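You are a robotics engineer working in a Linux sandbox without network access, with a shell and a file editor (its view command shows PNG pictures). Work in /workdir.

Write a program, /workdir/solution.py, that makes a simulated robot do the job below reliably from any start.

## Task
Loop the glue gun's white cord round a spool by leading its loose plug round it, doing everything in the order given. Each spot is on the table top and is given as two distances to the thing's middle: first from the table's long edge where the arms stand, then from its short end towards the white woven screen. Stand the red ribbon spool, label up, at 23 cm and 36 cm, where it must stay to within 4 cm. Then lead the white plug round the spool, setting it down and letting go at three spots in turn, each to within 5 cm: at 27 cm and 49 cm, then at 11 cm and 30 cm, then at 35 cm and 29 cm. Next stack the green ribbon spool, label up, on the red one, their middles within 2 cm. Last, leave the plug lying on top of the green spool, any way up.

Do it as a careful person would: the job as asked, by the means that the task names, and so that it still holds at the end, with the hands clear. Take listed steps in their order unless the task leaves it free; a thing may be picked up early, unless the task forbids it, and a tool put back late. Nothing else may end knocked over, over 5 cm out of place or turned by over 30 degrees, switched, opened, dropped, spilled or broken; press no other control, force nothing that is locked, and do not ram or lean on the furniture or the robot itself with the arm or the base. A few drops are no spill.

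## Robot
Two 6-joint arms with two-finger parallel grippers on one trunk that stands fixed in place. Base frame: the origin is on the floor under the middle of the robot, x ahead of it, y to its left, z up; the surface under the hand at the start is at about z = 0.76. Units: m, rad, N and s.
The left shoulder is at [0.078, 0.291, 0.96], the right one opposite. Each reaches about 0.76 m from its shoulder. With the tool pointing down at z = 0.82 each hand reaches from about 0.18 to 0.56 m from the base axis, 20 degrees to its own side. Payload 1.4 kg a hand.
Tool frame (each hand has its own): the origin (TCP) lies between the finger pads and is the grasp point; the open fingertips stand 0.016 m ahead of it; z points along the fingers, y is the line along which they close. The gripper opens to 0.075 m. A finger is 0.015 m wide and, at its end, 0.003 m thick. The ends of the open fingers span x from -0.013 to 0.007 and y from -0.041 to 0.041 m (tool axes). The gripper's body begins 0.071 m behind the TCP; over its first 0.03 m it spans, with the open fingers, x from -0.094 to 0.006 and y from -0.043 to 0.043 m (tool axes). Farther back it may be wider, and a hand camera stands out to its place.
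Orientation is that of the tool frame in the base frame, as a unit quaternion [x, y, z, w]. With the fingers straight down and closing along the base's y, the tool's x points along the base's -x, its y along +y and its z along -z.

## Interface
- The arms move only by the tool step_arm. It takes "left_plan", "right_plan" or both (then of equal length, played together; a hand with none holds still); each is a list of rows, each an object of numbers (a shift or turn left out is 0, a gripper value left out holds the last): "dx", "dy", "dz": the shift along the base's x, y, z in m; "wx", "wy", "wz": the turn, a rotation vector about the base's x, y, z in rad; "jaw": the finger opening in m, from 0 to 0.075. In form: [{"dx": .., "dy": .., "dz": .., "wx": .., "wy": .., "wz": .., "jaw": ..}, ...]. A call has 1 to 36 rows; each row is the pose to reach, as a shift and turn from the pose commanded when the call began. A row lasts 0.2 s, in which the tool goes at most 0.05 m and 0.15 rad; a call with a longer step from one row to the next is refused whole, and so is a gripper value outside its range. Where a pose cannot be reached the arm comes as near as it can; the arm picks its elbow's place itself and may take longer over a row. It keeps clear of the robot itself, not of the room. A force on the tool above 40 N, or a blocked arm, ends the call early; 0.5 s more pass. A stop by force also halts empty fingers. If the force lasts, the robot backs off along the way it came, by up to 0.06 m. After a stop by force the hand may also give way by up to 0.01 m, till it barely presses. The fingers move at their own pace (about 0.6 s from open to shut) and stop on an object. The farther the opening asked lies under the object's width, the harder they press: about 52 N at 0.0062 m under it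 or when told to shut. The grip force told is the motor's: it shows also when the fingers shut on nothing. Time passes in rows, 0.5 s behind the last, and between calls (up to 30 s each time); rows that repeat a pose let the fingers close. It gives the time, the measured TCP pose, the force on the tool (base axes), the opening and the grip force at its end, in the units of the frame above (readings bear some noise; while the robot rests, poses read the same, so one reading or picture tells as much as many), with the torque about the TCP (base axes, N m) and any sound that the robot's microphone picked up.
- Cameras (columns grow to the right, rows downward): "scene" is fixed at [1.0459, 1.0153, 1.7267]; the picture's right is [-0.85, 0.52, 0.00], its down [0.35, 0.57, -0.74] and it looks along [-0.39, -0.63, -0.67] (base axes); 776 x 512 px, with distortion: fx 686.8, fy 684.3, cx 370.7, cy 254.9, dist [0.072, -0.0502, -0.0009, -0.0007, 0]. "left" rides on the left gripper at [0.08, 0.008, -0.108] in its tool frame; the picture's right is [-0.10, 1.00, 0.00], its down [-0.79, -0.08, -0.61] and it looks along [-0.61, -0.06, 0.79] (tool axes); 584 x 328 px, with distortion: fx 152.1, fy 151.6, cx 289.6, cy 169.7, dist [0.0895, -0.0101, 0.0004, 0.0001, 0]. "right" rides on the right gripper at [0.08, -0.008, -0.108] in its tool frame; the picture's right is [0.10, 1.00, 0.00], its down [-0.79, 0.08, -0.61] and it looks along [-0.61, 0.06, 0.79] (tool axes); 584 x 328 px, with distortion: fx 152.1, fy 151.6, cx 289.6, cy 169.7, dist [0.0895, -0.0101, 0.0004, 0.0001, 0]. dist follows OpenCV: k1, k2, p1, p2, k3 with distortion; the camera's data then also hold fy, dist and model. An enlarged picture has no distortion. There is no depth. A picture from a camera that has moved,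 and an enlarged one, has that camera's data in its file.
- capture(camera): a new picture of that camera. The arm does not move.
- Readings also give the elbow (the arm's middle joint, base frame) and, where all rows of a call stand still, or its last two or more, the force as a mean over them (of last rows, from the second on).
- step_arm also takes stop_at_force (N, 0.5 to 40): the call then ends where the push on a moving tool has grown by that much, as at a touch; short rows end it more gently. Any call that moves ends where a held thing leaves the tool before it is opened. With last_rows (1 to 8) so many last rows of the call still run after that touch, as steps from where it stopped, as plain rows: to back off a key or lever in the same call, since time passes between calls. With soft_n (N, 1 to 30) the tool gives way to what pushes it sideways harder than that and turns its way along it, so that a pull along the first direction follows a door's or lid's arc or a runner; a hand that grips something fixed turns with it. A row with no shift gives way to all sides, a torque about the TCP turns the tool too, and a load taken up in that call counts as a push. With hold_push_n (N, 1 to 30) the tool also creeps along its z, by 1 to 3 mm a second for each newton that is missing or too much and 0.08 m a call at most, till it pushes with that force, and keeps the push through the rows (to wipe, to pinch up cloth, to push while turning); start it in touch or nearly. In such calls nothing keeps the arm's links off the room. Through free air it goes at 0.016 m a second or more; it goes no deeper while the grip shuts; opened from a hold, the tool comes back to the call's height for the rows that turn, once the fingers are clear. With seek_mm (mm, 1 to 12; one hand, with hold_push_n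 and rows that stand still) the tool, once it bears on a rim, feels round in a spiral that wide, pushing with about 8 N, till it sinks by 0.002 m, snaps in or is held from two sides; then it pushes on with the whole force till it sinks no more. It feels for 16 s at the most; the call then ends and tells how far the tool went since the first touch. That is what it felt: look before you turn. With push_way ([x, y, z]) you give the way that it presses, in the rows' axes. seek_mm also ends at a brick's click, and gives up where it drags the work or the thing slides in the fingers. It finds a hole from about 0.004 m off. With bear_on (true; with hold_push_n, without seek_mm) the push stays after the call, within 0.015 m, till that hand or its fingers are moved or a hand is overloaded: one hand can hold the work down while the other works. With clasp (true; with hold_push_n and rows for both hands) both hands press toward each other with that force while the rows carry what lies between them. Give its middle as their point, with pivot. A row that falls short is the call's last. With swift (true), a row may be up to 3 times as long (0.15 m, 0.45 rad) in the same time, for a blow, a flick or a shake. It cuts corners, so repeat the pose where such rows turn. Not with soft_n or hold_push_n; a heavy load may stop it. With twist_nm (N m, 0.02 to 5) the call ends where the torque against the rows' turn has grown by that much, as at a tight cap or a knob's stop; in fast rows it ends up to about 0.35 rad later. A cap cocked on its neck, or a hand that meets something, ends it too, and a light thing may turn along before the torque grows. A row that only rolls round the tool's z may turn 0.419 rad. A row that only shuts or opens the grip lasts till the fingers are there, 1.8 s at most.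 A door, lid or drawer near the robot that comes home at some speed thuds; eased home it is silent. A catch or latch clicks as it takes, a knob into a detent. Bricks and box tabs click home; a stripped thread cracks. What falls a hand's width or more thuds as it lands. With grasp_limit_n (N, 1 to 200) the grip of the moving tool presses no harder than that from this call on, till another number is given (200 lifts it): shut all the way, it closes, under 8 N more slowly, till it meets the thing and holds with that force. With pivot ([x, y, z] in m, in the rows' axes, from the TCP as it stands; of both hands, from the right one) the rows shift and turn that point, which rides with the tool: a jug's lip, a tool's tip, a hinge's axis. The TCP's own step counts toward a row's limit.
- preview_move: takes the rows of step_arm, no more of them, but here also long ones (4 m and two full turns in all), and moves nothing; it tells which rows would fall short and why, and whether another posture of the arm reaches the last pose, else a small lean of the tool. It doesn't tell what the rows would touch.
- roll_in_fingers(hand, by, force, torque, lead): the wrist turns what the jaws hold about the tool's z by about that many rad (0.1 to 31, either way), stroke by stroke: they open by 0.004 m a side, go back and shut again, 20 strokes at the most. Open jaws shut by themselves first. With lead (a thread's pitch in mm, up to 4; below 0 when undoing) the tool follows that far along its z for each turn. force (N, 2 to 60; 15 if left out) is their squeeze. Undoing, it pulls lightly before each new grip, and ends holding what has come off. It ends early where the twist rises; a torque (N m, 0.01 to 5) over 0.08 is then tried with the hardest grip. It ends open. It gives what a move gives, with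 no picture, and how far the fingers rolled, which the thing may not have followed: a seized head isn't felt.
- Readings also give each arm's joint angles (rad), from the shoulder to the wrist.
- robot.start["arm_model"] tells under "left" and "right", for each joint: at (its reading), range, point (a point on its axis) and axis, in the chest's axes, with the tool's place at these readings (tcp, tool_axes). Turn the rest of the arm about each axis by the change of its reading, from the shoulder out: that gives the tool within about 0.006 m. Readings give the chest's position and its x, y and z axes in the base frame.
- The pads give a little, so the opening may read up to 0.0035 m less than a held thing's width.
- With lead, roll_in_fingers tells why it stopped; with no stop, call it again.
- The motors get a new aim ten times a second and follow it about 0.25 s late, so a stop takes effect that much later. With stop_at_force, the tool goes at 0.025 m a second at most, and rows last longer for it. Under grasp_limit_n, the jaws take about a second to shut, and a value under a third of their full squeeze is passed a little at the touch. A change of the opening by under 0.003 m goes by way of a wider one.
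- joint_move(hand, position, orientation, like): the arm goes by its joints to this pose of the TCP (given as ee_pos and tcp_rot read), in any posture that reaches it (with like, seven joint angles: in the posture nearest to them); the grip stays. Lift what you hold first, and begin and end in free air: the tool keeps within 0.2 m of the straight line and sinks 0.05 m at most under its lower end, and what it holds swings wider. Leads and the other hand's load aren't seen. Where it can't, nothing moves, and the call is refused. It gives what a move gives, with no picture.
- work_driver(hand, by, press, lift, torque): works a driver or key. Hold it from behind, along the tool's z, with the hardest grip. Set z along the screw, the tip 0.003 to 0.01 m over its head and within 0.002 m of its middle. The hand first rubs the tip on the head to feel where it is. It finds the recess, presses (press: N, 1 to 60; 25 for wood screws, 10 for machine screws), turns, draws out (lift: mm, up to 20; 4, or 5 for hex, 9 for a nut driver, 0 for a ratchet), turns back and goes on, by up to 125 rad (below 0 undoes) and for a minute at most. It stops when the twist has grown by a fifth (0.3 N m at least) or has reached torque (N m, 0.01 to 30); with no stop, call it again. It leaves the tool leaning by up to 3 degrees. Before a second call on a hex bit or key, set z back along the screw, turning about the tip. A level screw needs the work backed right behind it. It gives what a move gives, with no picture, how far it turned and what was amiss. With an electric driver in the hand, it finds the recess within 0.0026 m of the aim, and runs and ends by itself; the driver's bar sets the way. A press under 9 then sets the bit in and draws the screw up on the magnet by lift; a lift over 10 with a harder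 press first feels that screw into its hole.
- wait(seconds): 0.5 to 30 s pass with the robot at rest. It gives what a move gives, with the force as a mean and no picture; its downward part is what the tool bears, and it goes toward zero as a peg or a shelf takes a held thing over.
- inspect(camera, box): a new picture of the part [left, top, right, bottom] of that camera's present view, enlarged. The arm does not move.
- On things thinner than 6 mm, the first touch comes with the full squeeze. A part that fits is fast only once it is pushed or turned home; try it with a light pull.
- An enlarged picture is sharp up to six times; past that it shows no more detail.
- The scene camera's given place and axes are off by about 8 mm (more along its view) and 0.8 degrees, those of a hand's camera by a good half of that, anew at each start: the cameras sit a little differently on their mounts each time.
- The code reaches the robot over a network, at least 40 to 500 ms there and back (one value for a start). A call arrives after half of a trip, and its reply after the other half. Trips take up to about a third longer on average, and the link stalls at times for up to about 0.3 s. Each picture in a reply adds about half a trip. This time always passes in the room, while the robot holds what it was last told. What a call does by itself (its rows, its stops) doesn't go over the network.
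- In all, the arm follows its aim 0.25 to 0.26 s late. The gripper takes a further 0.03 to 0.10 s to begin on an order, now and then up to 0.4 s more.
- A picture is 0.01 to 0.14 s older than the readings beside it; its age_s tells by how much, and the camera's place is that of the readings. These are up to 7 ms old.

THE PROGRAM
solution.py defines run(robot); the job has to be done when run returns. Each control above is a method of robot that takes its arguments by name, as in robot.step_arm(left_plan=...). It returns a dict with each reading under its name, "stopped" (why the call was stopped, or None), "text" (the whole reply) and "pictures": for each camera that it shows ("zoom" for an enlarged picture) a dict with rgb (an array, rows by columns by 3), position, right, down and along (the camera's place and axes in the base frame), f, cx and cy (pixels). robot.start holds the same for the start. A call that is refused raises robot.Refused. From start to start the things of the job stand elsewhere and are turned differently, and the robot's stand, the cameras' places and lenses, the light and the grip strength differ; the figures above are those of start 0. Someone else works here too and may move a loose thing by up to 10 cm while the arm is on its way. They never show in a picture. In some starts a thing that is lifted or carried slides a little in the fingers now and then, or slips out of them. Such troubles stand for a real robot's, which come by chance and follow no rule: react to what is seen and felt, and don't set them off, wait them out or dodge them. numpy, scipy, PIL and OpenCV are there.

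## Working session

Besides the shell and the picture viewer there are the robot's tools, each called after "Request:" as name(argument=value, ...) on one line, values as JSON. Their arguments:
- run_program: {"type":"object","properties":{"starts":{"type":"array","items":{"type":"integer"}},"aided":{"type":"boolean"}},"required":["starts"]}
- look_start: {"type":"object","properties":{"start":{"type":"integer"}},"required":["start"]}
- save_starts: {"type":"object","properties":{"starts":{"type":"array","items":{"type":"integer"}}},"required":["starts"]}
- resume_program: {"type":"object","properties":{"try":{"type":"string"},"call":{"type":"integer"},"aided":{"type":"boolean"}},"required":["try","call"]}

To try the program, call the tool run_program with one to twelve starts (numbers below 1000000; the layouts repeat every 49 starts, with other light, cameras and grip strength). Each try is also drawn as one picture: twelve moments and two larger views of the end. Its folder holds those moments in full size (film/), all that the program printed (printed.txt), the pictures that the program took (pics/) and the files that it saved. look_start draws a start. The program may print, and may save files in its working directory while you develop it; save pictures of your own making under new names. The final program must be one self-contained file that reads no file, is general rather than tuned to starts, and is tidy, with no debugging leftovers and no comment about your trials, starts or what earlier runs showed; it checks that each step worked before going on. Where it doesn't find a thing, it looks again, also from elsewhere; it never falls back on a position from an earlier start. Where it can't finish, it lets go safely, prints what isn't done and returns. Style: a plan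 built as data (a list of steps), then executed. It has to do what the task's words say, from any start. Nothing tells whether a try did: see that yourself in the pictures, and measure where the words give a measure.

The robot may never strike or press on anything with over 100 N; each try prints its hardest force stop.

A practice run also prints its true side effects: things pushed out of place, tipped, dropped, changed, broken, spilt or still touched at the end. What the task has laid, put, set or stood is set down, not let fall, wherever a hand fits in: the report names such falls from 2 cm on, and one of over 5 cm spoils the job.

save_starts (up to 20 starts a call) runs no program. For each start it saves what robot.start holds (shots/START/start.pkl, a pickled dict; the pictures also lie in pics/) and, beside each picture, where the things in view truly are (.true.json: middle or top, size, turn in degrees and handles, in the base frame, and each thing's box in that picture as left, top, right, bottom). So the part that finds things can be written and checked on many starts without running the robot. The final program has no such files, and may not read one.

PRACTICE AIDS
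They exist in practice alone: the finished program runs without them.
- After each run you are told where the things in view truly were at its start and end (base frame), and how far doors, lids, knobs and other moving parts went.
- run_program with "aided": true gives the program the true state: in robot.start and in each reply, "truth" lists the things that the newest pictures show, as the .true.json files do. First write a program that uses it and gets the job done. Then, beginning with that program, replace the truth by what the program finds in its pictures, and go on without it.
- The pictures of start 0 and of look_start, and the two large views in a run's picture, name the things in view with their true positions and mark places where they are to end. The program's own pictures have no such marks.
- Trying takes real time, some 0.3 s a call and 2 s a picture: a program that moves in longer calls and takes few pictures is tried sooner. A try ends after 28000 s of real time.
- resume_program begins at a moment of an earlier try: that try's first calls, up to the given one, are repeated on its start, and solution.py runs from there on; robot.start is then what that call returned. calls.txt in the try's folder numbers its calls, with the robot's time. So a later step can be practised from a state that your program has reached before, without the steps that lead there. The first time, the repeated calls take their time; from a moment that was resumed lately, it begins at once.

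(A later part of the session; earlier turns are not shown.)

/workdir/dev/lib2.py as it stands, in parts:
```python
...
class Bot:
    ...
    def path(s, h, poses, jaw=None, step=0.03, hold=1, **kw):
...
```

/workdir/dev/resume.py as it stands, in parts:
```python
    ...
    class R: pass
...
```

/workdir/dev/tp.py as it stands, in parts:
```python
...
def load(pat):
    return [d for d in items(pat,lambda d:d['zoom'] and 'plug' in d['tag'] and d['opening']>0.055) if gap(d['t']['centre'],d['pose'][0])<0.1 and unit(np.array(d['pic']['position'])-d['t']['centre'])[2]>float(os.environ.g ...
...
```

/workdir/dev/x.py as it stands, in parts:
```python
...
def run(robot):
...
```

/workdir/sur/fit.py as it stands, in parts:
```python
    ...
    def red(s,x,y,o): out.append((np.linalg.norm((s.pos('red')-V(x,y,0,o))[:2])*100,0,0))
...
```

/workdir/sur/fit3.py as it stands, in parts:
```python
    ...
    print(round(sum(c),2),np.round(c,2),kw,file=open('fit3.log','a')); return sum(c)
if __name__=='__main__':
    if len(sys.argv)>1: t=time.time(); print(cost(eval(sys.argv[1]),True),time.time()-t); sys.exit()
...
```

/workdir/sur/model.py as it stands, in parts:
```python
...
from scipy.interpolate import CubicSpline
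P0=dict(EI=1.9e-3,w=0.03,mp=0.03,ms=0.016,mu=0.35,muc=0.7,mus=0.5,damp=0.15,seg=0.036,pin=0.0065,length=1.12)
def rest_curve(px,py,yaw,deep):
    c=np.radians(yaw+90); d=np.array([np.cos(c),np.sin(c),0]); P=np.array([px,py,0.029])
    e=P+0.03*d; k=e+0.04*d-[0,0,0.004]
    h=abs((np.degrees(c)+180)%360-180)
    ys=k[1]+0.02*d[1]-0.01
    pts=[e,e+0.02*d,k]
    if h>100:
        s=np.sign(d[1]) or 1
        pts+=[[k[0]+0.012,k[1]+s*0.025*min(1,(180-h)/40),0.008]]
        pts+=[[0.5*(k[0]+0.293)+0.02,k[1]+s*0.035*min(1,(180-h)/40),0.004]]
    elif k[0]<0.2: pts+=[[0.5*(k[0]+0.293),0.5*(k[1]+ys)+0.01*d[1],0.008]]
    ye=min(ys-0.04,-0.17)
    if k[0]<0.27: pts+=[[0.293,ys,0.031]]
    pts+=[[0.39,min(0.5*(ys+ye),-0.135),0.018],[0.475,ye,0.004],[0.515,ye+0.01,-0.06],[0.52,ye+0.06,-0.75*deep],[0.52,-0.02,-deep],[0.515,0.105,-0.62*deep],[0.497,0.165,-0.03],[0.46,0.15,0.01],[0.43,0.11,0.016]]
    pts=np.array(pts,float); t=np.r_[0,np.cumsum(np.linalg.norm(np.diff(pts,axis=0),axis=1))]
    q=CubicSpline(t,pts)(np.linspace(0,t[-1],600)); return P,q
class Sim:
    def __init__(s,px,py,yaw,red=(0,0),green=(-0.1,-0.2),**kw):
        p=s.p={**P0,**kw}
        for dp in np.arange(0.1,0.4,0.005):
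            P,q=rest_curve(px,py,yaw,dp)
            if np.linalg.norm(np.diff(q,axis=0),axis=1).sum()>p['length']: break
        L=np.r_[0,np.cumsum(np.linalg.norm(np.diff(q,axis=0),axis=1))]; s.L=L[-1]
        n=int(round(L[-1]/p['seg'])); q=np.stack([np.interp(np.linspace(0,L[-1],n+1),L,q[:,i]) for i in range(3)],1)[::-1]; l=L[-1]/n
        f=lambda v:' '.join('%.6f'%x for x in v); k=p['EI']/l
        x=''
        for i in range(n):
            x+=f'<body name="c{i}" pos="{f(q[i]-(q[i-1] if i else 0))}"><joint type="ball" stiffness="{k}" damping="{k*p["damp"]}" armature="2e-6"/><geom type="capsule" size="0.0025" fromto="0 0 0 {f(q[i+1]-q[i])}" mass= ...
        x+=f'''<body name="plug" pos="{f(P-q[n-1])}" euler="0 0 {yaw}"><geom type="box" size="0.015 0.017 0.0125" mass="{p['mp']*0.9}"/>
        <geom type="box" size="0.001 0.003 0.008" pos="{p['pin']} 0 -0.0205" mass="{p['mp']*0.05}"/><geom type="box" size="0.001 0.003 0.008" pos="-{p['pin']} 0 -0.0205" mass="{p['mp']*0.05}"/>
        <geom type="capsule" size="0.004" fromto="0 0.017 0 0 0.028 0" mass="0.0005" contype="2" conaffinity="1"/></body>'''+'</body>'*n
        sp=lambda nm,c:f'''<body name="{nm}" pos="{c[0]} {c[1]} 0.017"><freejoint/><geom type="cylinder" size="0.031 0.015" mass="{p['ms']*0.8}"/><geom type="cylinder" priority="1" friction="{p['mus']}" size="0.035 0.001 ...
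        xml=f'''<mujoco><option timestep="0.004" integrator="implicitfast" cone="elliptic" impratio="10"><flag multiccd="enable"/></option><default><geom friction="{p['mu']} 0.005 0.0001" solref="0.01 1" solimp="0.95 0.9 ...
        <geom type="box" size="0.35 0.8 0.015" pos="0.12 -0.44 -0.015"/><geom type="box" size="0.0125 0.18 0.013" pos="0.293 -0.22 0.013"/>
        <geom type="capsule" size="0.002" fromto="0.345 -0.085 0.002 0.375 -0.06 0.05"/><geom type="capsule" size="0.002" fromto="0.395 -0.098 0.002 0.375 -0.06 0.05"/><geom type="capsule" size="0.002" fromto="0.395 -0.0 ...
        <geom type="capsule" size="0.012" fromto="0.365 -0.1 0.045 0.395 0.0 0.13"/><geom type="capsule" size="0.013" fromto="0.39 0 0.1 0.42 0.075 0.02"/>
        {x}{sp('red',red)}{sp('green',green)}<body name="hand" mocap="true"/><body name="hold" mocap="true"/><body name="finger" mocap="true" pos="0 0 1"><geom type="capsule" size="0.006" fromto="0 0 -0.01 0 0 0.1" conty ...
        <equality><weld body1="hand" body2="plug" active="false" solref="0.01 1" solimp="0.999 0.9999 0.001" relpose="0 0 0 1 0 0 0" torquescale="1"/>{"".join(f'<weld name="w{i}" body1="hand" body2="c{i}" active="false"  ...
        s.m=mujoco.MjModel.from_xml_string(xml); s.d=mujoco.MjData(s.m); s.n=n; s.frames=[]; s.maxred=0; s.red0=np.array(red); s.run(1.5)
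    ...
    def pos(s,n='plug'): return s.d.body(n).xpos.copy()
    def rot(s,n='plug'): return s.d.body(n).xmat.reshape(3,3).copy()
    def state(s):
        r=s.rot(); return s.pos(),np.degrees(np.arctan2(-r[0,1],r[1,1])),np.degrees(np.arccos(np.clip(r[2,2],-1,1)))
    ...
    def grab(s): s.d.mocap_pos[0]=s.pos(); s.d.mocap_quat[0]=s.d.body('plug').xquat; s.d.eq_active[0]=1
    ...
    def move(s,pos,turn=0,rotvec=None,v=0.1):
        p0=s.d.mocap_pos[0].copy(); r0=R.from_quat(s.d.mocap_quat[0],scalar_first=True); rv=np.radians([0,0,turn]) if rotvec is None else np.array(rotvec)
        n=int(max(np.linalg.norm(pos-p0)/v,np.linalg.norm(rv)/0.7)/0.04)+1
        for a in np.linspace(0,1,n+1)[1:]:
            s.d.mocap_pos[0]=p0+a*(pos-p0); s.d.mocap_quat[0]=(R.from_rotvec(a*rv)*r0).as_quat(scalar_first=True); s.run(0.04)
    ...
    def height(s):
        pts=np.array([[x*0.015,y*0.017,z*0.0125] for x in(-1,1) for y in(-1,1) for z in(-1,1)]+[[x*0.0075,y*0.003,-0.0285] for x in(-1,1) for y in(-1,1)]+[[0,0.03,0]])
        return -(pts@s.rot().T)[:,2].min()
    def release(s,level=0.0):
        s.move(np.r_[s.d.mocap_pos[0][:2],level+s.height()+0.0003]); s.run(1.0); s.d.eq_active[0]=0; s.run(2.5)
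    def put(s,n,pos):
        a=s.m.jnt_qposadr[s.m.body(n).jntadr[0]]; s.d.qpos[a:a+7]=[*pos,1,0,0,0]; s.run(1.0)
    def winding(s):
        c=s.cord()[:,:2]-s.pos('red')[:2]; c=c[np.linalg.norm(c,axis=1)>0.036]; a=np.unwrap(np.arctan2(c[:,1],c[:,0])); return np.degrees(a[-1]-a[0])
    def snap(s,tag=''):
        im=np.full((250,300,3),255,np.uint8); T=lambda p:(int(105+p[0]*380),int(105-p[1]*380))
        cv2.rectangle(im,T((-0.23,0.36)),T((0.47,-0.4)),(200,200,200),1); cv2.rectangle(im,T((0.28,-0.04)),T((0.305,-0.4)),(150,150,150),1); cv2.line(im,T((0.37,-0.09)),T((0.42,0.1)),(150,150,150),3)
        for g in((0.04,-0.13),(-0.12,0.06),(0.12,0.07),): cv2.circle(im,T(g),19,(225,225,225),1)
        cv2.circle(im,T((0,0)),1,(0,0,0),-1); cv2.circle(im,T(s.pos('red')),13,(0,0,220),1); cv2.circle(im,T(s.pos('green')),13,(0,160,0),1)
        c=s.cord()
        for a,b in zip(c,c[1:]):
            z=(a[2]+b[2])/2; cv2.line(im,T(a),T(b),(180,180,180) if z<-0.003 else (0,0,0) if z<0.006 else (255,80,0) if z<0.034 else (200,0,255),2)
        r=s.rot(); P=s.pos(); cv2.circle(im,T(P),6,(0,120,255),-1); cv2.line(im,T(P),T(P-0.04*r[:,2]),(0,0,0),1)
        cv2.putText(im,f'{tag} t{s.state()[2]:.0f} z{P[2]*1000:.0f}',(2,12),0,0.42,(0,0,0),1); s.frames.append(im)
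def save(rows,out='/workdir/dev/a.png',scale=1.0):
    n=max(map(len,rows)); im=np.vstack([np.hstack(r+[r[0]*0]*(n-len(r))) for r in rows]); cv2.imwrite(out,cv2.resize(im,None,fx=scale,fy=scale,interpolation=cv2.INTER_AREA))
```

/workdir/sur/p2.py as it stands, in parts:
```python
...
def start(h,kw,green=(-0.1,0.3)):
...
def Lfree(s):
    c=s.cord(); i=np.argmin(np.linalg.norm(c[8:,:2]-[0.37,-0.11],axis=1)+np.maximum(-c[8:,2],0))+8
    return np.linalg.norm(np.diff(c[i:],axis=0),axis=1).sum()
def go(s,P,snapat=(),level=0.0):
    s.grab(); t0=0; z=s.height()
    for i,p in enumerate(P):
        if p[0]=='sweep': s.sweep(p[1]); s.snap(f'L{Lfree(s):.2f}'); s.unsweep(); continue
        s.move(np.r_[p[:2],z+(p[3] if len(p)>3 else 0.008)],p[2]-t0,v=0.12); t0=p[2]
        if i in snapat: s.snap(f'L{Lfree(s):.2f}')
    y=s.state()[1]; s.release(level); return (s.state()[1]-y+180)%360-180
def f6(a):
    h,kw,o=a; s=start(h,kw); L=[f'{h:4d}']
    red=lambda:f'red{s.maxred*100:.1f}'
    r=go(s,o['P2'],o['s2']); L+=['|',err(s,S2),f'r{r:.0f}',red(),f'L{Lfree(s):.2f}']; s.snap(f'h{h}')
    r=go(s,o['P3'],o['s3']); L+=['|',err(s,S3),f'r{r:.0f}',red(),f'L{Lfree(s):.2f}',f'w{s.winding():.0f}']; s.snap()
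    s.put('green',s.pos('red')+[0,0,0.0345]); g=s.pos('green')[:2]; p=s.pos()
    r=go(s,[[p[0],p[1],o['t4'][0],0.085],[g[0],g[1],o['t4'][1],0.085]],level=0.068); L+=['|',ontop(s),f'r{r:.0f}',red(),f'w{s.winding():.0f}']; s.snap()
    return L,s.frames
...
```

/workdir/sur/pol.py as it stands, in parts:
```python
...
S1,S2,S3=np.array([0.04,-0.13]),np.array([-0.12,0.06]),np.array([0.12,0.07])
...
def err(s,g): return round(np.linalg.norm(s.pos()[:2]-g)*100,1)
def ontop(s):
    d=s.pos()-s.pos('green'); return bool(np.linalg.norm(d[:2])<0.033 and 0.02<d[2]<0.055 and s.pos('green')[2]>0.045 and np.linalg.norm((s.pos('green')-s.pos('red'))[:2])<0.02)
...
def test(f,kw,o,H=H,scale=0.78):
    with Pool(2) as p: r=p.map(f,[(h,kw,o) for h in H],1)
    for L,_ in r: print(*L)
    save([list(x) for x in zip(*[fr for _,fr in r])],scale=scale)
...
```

View /workdir/dev/a.png

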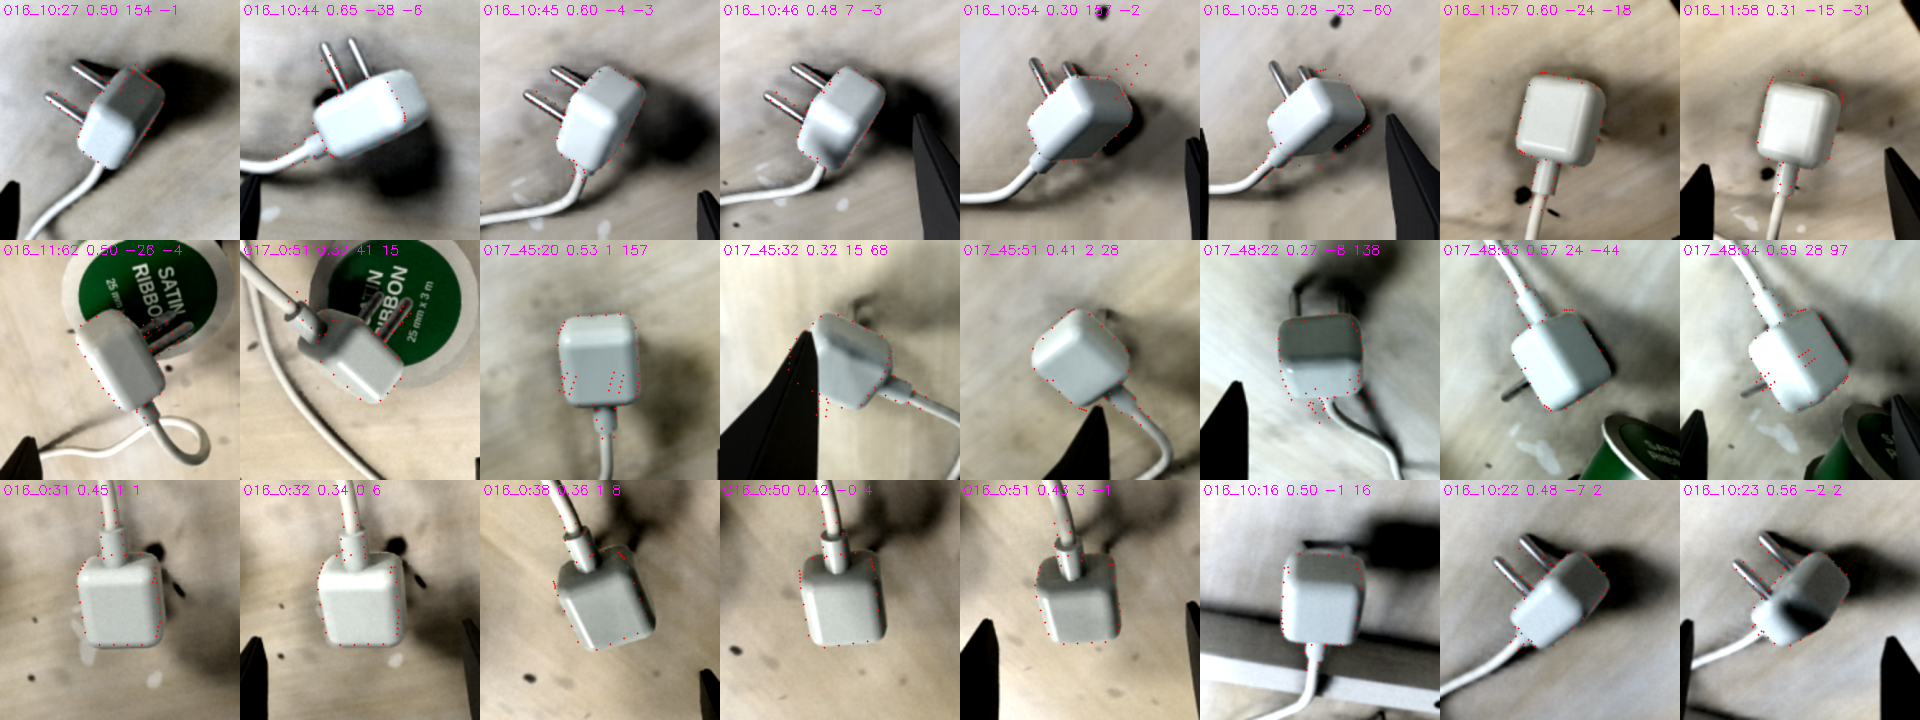

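```bash
cd /workdir/sur && pkill -f fit3.py; rm -f /tmp/s1_*; python3 - <<'EOF'
s=open('model.py').read()
s=s.replace('size="0.015 0.017 0.0125"','size="0.014 0.016 0.010"').replace('pin=0.0065','pin=0.0095').replace('size="0.001 0.003 0.008"','size="0.0015 0.0015 0.0095"')
s=s.replace("[x*0.015,y*0.017,z*0.0125]","[x*0.014,y*0.016,z*0.01]").replace("[x*0.0075,y*0.003,-0.0285]","[x*0.011,y*0.0015,-0.03]").replace('P=np.array([px,py,0.029])','P=np.array([px,py,0.03])')
s=s.replace("im=np.full((250,300,3),255,np.uint8); T=lambda p:(int(105+p[0]*380),int(105-p[1]*380))","im=np.full((200,230,3),255,np.uint8); T=lambda p:(int(80+p[0]*280),int(75-p[1]*280))").replace(",19,(225",",14,(225").replace("),13,(0,","),10,(0,").replace("T(P),6,","T(P),4,")
open('model.py','w').write(s)
EOF
cat > p4.py <<'EOF'
from p2 import *
def carry(s,P,level=0.0,rel=True):
    """rows x,y,dz,turn,roll[,snap]"""
    s.grab(); r0=R.from_matrix(s.rot()); z=0.03
    for p in P:
        want=R.from_euler('ZX',[p[3],p[4]],degrees=True)*r0
        s.move(np.r_[p[:2],z+p[2]],rotvec=(want*R.from_quat(s.d.mocap_quat[0],scalar_first=True).inv()).as_rotvec(),v=0.15)
        if len(p)>5: s.snap(f'L{Lfree(s):.2f}')
    y=s.state()[1]; s.release(level); return (s.state()[1]-y+180)%360-180
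def f7(a):
    h,kw,o=a; s=start(h,kw,(0.1,0.33)); L=[f'{h:4d}']; red=lambda:f'red{s.maxred*100:.1f}'
    r=carry(s,eval(o['P2'])); L+=['|',err(s,S2),f'r{r:.0f} t{s.state()[2]:.0f}',red(),f'L{Lfree(s):.2f}']; s.snap(f'h{h}')
    r=carry(s,eval(o['P3'])); L+=['|',err(s,S3),f'r{r:.0f} t{s.state()[2]:.0f}',red(),f'L{Lfree(s):.2f}',f'w{s.winding():.0f}']; s.snap()
    s.put('green',s.pos('red')+[0,0,0.0345]); g=s.pos('green')[:2]; p=s.pos()
    r=carry(s,eval(o['P4']),level=0.068); L+=['|',ontop(s),f'r{r:.0f}',red(),f'w{s.winding():.0f}']; s.snap()
    return L,s.frames
O=dict(P2="[(-0.05,-0.17,0.08,0,0),(-0.25,-0.58,0.26,20,0,1),(-0.22,-0.35,0.08,-30,0,1),(-0.2,-0.1,0.02,-80,0),(-0.17,0.08,0.01,-120,0,1),(-0.13,0.06,0.01,-100,0)]",
  P3="[(-0.12,0.12,0.01,-30,0),(0,0.15,0.01,-60,0),(0.1,0.09,0.01,-70,0),(0.1,0.085,0.01,-50,0)]",
  P4="[(p[0],p[1],0.085,0,0),(g[0]-0.02,g[1]-0.02,0.085,-30,0),(g[0],g[1],0.085,-15,0)]")
if __name__=='__main__':
    t=time.time(); test(f7,{},{**O,**eval(sys.argv[1])},scale=1); print(time.time()-t)
EOF
python3 p4.py '{}'
```

```text
-165 | 1.3 r21 t17 red0.0 L0.75 | 10.2 r-4 t100 red2.0 L0.75 w-291 | False r9 red2.1 w58
-110 | 1.4 r15 t6 red0.0 L0.79 | 2.5 r-0 t6 red1.5 L0.79 w-330 | False r48 red2.0 w-316
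 -55 | 4.9 r32 t72 red0.0 L0.79 | 2.6 r0 t72 red1.7 L0.79 w-328 | True r3 red2.0 w-166
   0 | 5.0 r11 t90 red0.0 L0.79 | 2.6 r-5 t90 red5.0 L0.79 w-318 | True r14 red5.0 w-157
  50 | 1.6 r36 t10 red0.2 L0.79 | 3.0 r3 t1 red14.7 L0.79 w-287 | False r-79 red14.9 w-229
  95 | 1.3 r22 t4 red2.8 L0.79 | 3.3 r20 t6 red18.8 L0.79 w-259 | False r-176 red19.3 w-229
 150 | 0.8 r38 t4 red0.0 L0.82 | 6.5 r24 t90 red9.1 L0.82 w-289 | True r17 red9.1 w43
30.61508798599243
```

View /workdir/dev/a.png

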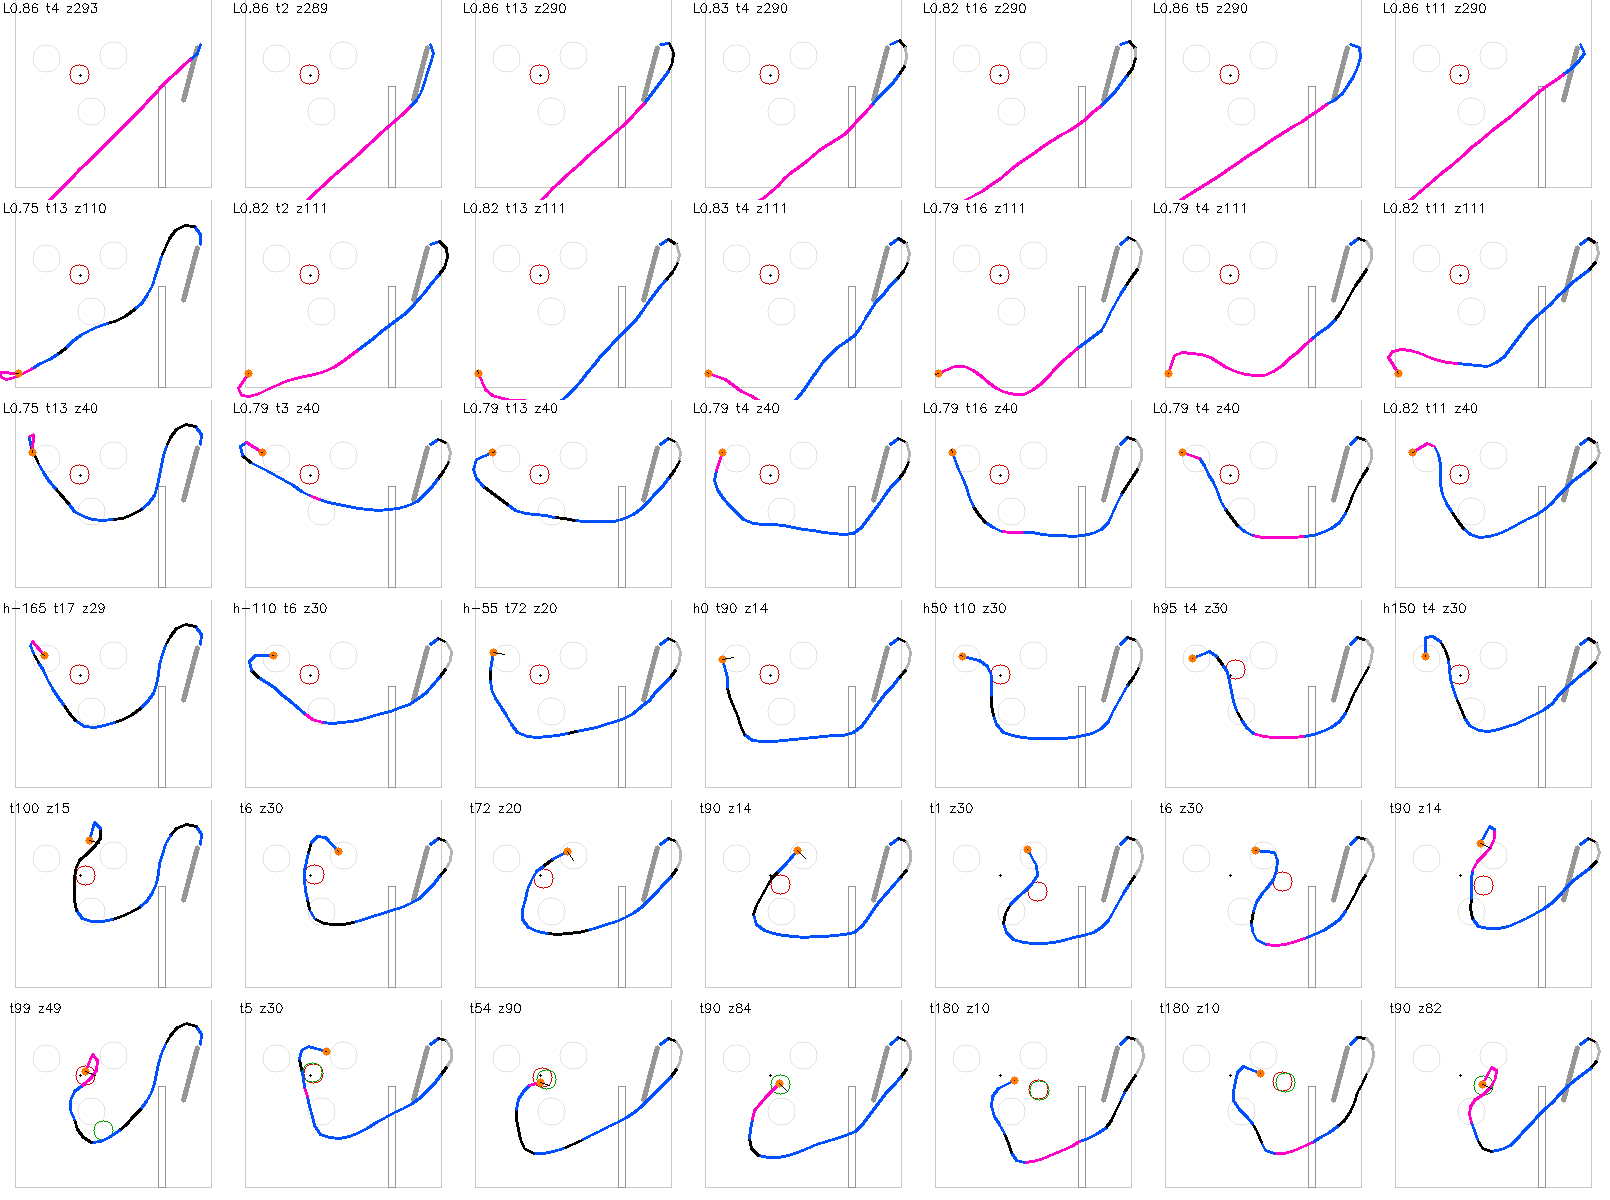

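```bash
cd /workdir/sur && cat > p5.py <<'EOF'
from p4 import *
def P2(roll,t): return f"[(-0.05,-0.17,0.08,0,0),(-0.25,-0.55,0.24,20,{roll}),(-0.22,-0.35,0.08,-30,{roll}),(-0.2,-0.1,0.02,-80+{t},{roll}),(-0.17,0.08,0.01,-120+{t},{roll},1),(-0.13,0.06,0.01,-100+{t},{roll})]"
if __name__=='__main__':
    J=[(h,{},{**O,'P2':P2(r,t)}) for r,t in((170,0),(100,0)) for h in(20,55,95,150)]
    with Pool(2) as p: r=p.map(f7,J,1)
    for L,_ in r: print(*L)
    save([list(x) for x in zip(*[fr for _,fr in r])],scale=1)
EOF
python3 p5.py
```

```text
  20 | 0.6 r12 t90 red0.0 L0.79 | 2.6 r-2 t90 red0.3 L0.79 w-333 | False r8 red0.5 w-174
  55 | 1.7 r-1 t180 red0.0 L0.79 | 2.5 r-1 t180 red0.2 L0.79 w-333 | False r62 red4.7 w-287
  95 | 1.0 r15 t180 red0.0 L0.79 | 2.5 r-2 t180 red2.4 L0.79 w-329 | False r49 red3.5 w-267
 150 | 1.0 r6 t180 red0.0 L0.82 | 2.6 r-3 t180 red2.0 L0.82 w-329 | False r71 red5.4 w-250
  20 | 3.6 r1 t90 red0.0 L0.82 | 2.8 r-3 t90 red1.0 L0.79 w-330 | False r47 red1.0 w-224
  55 | 1.1 r11 t90 red0.0 L0.79 | 2.5 r-1 t90 red0.0 L0.79 w26 | True r32 red0.1 w-122
  95 | 0.5 r-16 t90 red0.0 L0.86 | 2.5 r-0 t90 red0.2 L0.86 w27 | False r140 red0.7 w-242
 150 | 1.3 r9 t82 red0.0 L0.82 | 2.7 r3 t90 red2.9 L0.82 w33 | True r28 red2.9 w72
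```

View /workdir/dev/a.png

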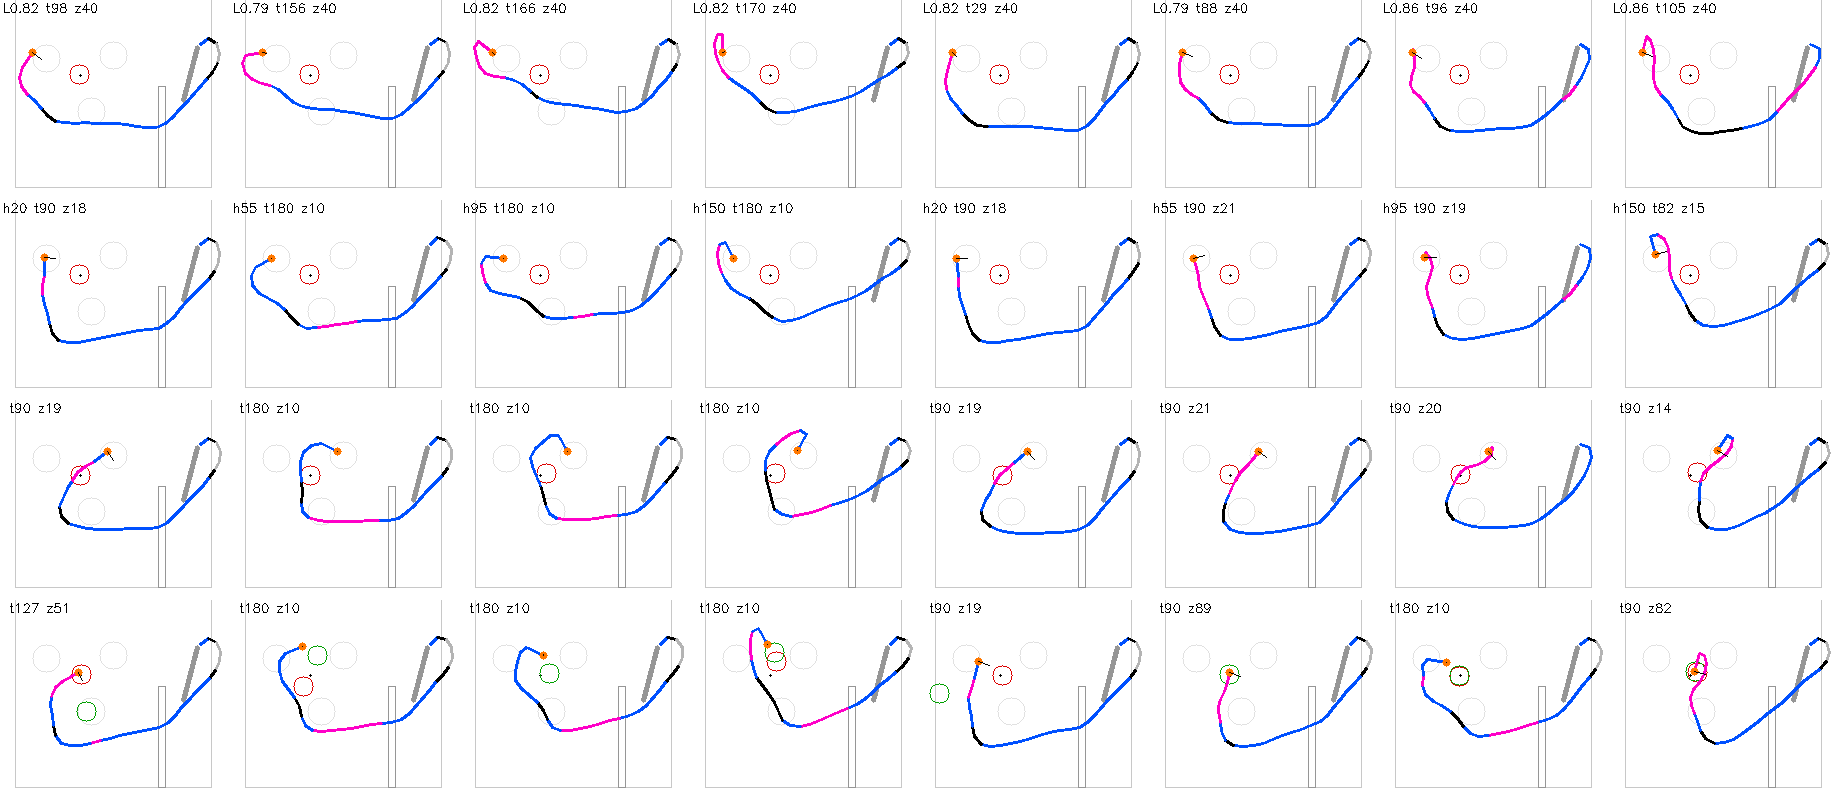

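```bash
cd /workdir/sur && cat > p6.py <<'EOF'
from p4 import *
KW=[{},{'EI':0.00372,'mp':0.0426,'mu':0.384,'muc':0.627,'ms':0.0287,'mus':0.671},{'EI':0.00115,'mp':0.0273,'mu':0.331,'muc':0.846,'ms':0.0174,'mus':0.527}]
def stacked(h,k):
    s=start(h,KW[k],(0.1,0.33)); fn=f'/tmp/st_{h}_{k}.pkl'
    if os.path.exists(fn): s.d.qpos[:]=pickle.load(open(fn,'rb')); s.d.qvel[:]=0; s.run(0.2)
    else:
        carry(s,eval(O['P2'].replace('(-0.25,-0.58,0.26','(-0.25,-0.58,0.18')))
        if h<-10: carry(s,eval(O['P3']))
        else: carry(s,[(-0.15,0.08,0.13,0,0),(0,0.15,0.15,-20,0),(0.18,0.06,0.13,-50,0),(0.15,0.06,0.01,-50,0)])
        s.put('green',s.pos('red')+[0,0,0.0345]); pickle.dump(s.d.qpos.copy(),open(fn,'wb'))
    s.frames=[]; return s
def goto(s,pos,rot): s.move(np.array(pos),rotvec=(rot*R.from_quat(s.d.mocap_quat[0],scalar_first=True).inv()).as_rotvec(),v=0.15)
def final(s,turn,tilt,over,high=0.13,off=(0,0),roll=0):
    """tilt: nose-up about the axis across the main direction (heading ~65)"""
    g=s.pos('green')[:2]+off; p=s.pos(); r0=R.from_matrix(s.rot()); s.grab()
    r=R.from_rotvec(np.radians(roll)*np.r_[pol(245,1),0])*R.from_rotvec(np.radians(tilt)*np.r_[pol(-25,1),0])*R.from_euler('z',turn,degrees=True)*r0
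    goto(s,[p[0]*0.9,p[1]*0.9,high],r0); goto(s,[*(g+over),high],r); goto(s,[*g,0.105],r); s.release(0.068)
    d=(R.from_matrix(s.rot())*r.inv()).as_rotvec()
    return ontop(s),np.degrees(d).round(),((s.pos()[:2]-g)*100).round(1),round(s.winding()),round(s.pos('green')[2]*100)
def job(a):
    h,k=a; s=stacked(h,k); q=s.d.qpos.copy(); out=[f'{h:4d} {k} red{np.linalg.norm(s.pos("red")[:2])*100:.0f} t{s.state()[2]:.0f}']; s.snap(f'h{h}')
    for tilt in(0,20):
        o=''
        for turn in(60,40,20,0,-20,-40):
            s.d.qpos[:]=q; s.d.qvel[:]=0; s.d.eq_active[:]=0; s.run(0.1); r=final(s,turn,tilt,np.array([-0.02,-0.03]))
            o+=('Y' if r[0] else 'g' if r[4]<5 else '.')+'%4d '%r[1][2]
            if tilt and turn in(40,0): s.snap()
        out.append(o)
    return out,s.frames
if __name__=='__main__':
    with Pool(2) as p: r=p.map(job,[(h,k) for k in(0,1) for h in(-165,-140,-110,-55,-20,20,60,100,150)],1)
    for L,_ in r: print(*L,sep=' | ')
    save([list(x) for x in zip(*[fr for _,fr in r[:9]])],scale=0.9)
EOF
time python3 p6.py
```

```text
-165 0 red3 t100 | g -37 g -24 g -12 g   1 g  10 g  21  | g -39 g -26 g -11 g   2 g  12 g  26 
-140 0 red2 t7 | . -12 .  -6 .   1 .   7 g  13 .  19  | g -27 . -24 g -22 . -18 . -13 .  -9 
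-110 0 red1 t6 | Y -16 Y  -5 .   3 .  14 .  51 g  66  | g  13 .  18 .  -6 .   1 .  47 .  63 
 -55 0 red2 t72 | g -55 .  -6 .   9 .  21 .  32 .  45  | g -27 .  -3 .  22 .  17 g  53 .  38 
 -20 0 red4 t90 | Y -14 Y  -6 Y  -4 Y   5 Y  21 Y  42  | Y -11 Y  -9 Y  -2 Y   1 Y  18 Y  38 
  20 0 red0 t90 | Y -20 Y -13 Y   1 Y  18 Y  34 Y  59  | Y -24 Y  -5 Y   2 Y  18 Y  36 Y  57 
  60 0 red1 t90 | Y -32 Y -17 Y   0 Y  16 Y  36 Y  55  | Y -33 Y -16 Y  -1 Y  15 Y  34 Y  32 
 100 0 red3 t54 | Y -15 Y  -4 Y   2 Y  11 Y  28 Y  49  | Y -22 Y  -8 Y   1 Y  13 Y  29 Y  49 
 150 0 red0 t82 | Y  -2 Y   2 Y  13 Y  32 .  79 g  95  | Y  -6 g  31 g  47 Y  30 g  78 .  91 
-165 1 red0 t90 | g -20 Y   0 Y  10 Y  16 Y  30 Y  50  | Y -20 Y  -2 Y  13 Y  52 Y  29 Y  46 
-140 1 red0 t19 | Y  -4 Y  13 Y  31 .  42 .  60 .  79  | Y -14 Y  -5 Y  22 Y  39 .  46 .  60 
-110 1 red2 t10 | Y  -8 Y   6 Y  18 Y  28 Y  45 Y  62  | Y  -5 Y   2 g  39 Y  17 Y  35 .  52 
 -55 1 red4 t72 | g   0 g  44 g  60 g  77 g  95 g 110  | g  10 g  41 g  58 g  77 g  96 g 107 
 -20 1 red0 t90 | Y  -1 Y  15 Y   6 Y  27 Y  48 Y  69  | Y  -2 Y   1 Y   6 Y  35 Y  60 Y  74 
  20 1 red0 t90 | Y  -1 Y   1 Y  16 Y  33 Y  46 Y  60  | Y   1 Y   1 Y  16 Y  34 Y  46 Y  63 
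  60 1 red3 t54 | . -26 Y  -3 Y   3 Y  20 Y  41 Y  61  | Y -27 Y -10 Y   4 Y  21 Y  41 Y  60 
 100 1 red2 t54 | . -21 . -14 .  23 .  25 .  17 g  65  | . -49 . -31 .  13 .  24 .  46 .  37 
 150 1 red0 t90 | Y -12 Y  -1 Y  13 Y  33 Y  53 Y  73  | Y -14 Y  -6 .  76 .  86 Y  54 Y  74 
real	3m51.685s
user	7m9.230s
sys	0m0.349s
```

View /workdir/dev/a.png

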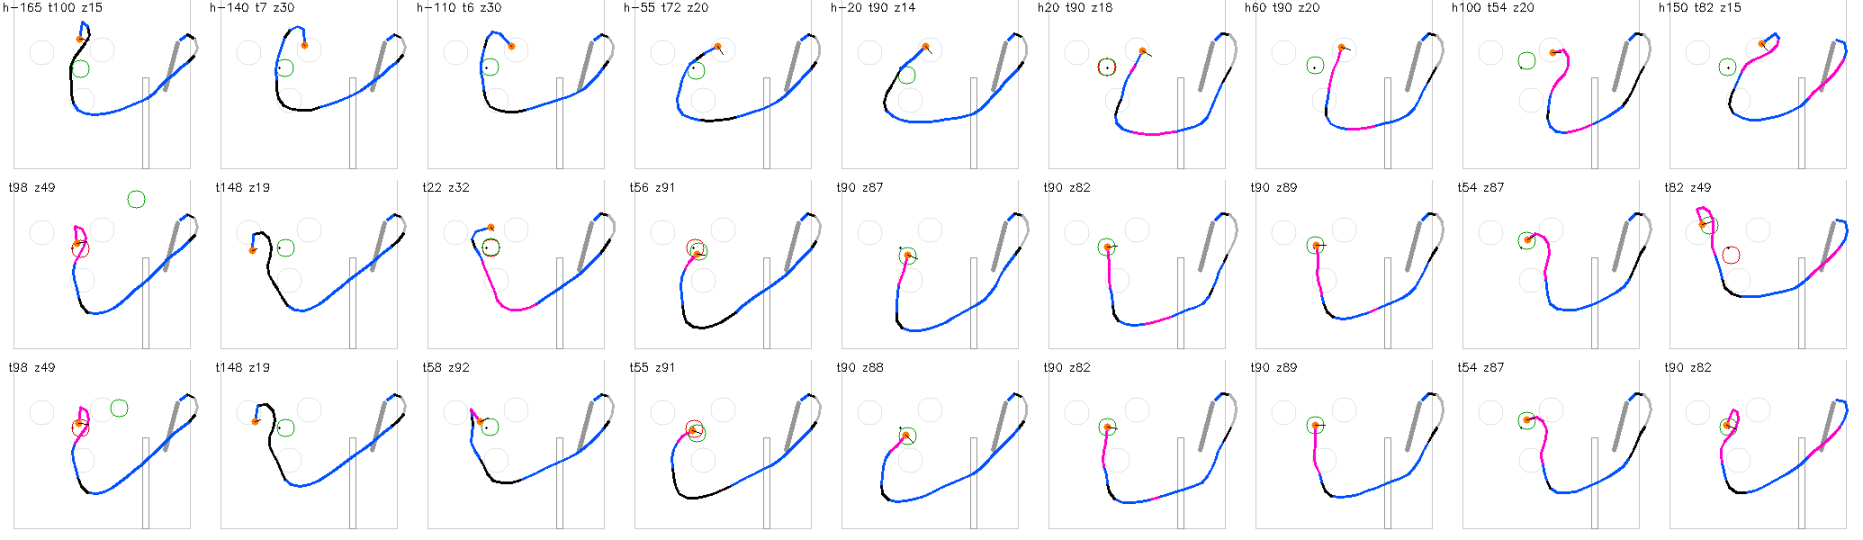

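```bash
cd /workdir/sur && cat > p7.py <<'EOF'
from p6 import *
def relax(s,T=2.0):
    """let the held plug turn freely about its middle; returns the force the cord puts on it"""
    s.m.eq_data[0][10]=0.0; s.run(T); f=s.d.efc_force[:3].copy(); s.d.mocap_quat[0]=s.d.body('plug').xquat; s.m.eq_data[0][10]=1.0; return f
def stacked2(h,k,mode):
    if mode=='full': return stacked(h,k)
    s=start(h,KW[k],(0.1,0.33)); fn=f'/tmp/st_{h}_{k}_{mode}.pkl'
    if os.path.exists(fn): s.d.qpos[:]=pickle.load(open(fn,'rb')); s.d.qvel[:]=0; s.run(0.2)
    else:
        carry(s,[(-0.05,-0.15,0.01,0,0),(-0.2,-0.15,0.02,-20,0),(-0.2,-0.03,0.02,-60,0),(-0.16,0.06,0.01,-80,0),(-0.13,0.05,0.01,-60,0)])
        carry(s,[(-0.12,0.12,0.01,-50,0),(0,0.15,0.01,-100,0),(0.1,0.09,0.01,-110,0),(0.1,0.085,0.01,-80,0)])
        s.put('green',s.pos('red')+[0,0,0.0345]); pickle.dump(s.d.qpos.copy(),open(fn,'wb'))
    s.frames=[]; return s
def job(a):
    h,k,mode=a; s=stacked2(h,k,mode); q=s.d.qpos.copy(); out=[f'{h:4d} {k} {mode} red{np.linalg.norm(s.pos("red")[:2])*100:.0f} t{s.state()[2]:.0f}']; s.snap(f'h{h}')
    for over in((0,0),(0.04,-0.05)):
        s.d.qpos[:]=q; s.d.qvel[:]=0; s.d.eq_active[:]=0; s.run(0.1)
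        g=s.pos('green')[:2]; r0=R.from_matrix(s.rot()); s.grab(); rz=lambda t:R.from_euler('z',t,degrees=True)*r0
        goto(s,[*(g+[0,0.11]),0.04],rz(10)); goto(s,[*(g+[-0.08,0.08]),0.04],rz(10)); goto(s,[*(g+[-0.08,0.06]),0.12],rz(10)); goto(s,[*(g+over),0.12],rz(10)); goto(s,[*g,0.105],rz(10))
        f=relax(s); r=R.from_matrix(s.rot()); d=r*r0.inv(); up=d.apply([0,0,1]); sw=R.align_vectors([up],[[0,0,1]])[0]; tw=np.degrees((sw.inv()*d).as_rotvec()[2])
        s.snap(); s.release(0.068); s.snap()
        out.append(f"f{(f/s.p['mp']/9.8).round(2)} turn{tw:.0f} lean{np.degrees(np.arccos(up[2])):.0f}@{np.degrees(np.arctan2(up[1],up[0])):.0f} "+('Y' if ontop(s) else 'g' if s.pos('green')[2]<0.045 else '.'))
    return out,s.frames[:3]
if __name__=='__main__':
    with Pool(2) as p: r=p.map(job,[(h,k,m) for k in(0,1) for m in('full','short') for h in(-165,-140,-110,-80,-55)],1)
    for L,_ in r: print(*L,sep=' | ')
    save([list(x) for x in zip(*[fr for _,fr in r[:10]])],scale=0.85)
EOF
time python3 p7.py
```

```text
-165 0 full red3 t100 | f[-0.08  0.26 -1.26] turn8 lean40@-1 g | f[-0.07  0.18 -1.3 ] turn12 lean39@11 g
-140 0 full red2 t7 | f[-0.13  0.33 -1.19] turn12 lean55@-179 Y | f[-0.14  0.31 -1.18] turn14 lean55@-177 Y
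-110 0 full red1 t6 | f[-0.1   0.24 -1.1 ] turn7 lean60@-173 Y | f[-0.1   0.24 -1.1 ] turn8 lean59@-171 Y
 -80 0 full red0 t16 | f[-0.14  0.25 -0.96] turn10 lean34@-161 . | f[-0.16  0.24 -0.96] turn12 lean34@-159 .
 -55 0 full red2 t72 | f[-0.15 -0.14 -0.95] turn27 lean43@-87 g | f[-0.15 -0.14 -0.95] turn28 lean43@-86 .
-165 0 short red8 t99 | f[-0.1   0.08 -1.09] turn9 lean32@28 . | f[-0.06 -0.05 -0.87] turn19 lean26@29 .
-140 0 short red6 t8 | f[-0.2   0.24 -1.21] turn20 lean56@-167 Y | f[-0.2   0.2  -1.21] turn25 lean55@-164 Y
-110 0 short red4 t7 | f[-0.11  0.21 -1.07] turn15 lean61@-167 . | f[-0.11  0.19 -1.07] turn19 lean60@-166 .
 -80 0 short red2 t15 | f[-0.2   0.27 -0.9 ] turn15 lean37@-150 . | f[-0.22  0.26 -0.91] turn16 lean36@-150 .
 -55 0 short red3 t79 | f[ 0.01  0.56 -0.84] turn36 lean61@-73 g | f[ 0.03  0.25 -1.1 ] turn38 lean61@-75 g
-165 1 full red0 t90 | f[ 0.03  0.02 -1.33] turn32 lean89@85 Y | f[ 0.01 -0.01 -1.29] turn32 lean89@86 Y
-140 1 full red0 t19 | f[-0.16  0.13 -1.18] turn33 lean51@-140 Y | f[-0.15  0.13 -1.18] turn35 lean51@-140 Y
-110 1 full red2 t10 | f[-0.2  -0.06 -1.25] turn41 lean38@-113 . | f[-0.38 -0.41 -1.32] turn50 lean33@-105 Y
 -80 1 full red2 t69 | f[-0.01  0.04 -1.14] turn55 lean54@-66 g | f[-0.08 -0.08 -1.26] turn56 lean56@-70 g
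 -55 1 full red4 t72 | f[-0.05  0.11 -1.15] turn44 lean49@-81 g | f[-0.03  0.08 -1.17] turn47 lean47@-78 g
-165 1 short red0 t10 | f[-0.05  0.07 -1.26] turn28 lean52@-157 g | f[-0.04  0.06 -1.27] turn28 lean52@-157 g
-140 1 short red0 t3 | f[-0.09  0.04 -1.23] turn50 lean49@-141 g | f[-0.09  0.04 -1.23] turn50 lean49@-141 g
-110 1 short red0 t23 | f[-0.02 -0.01 -0.98] turn58 lean21@-42 g | f[-0.08 -0.04 -1.01] turn56 lean27@-56 g
 -80 1 short red1 t44 | f[ 0.04  0.02 -1.21] turn31 lean45@-83 g | f[ 0.06  0.01 -1.21] turn35 lean38@-77 g
 -55 1 short red3 t72 | f[-0.02  0.07 -1.18] turn35 lean43@-75 g | f[-0.02  0.07 -1.18] turn35 lean44@-75 g
real	1m56.108s
user	2m48.306s
sys	0m0.339s
```

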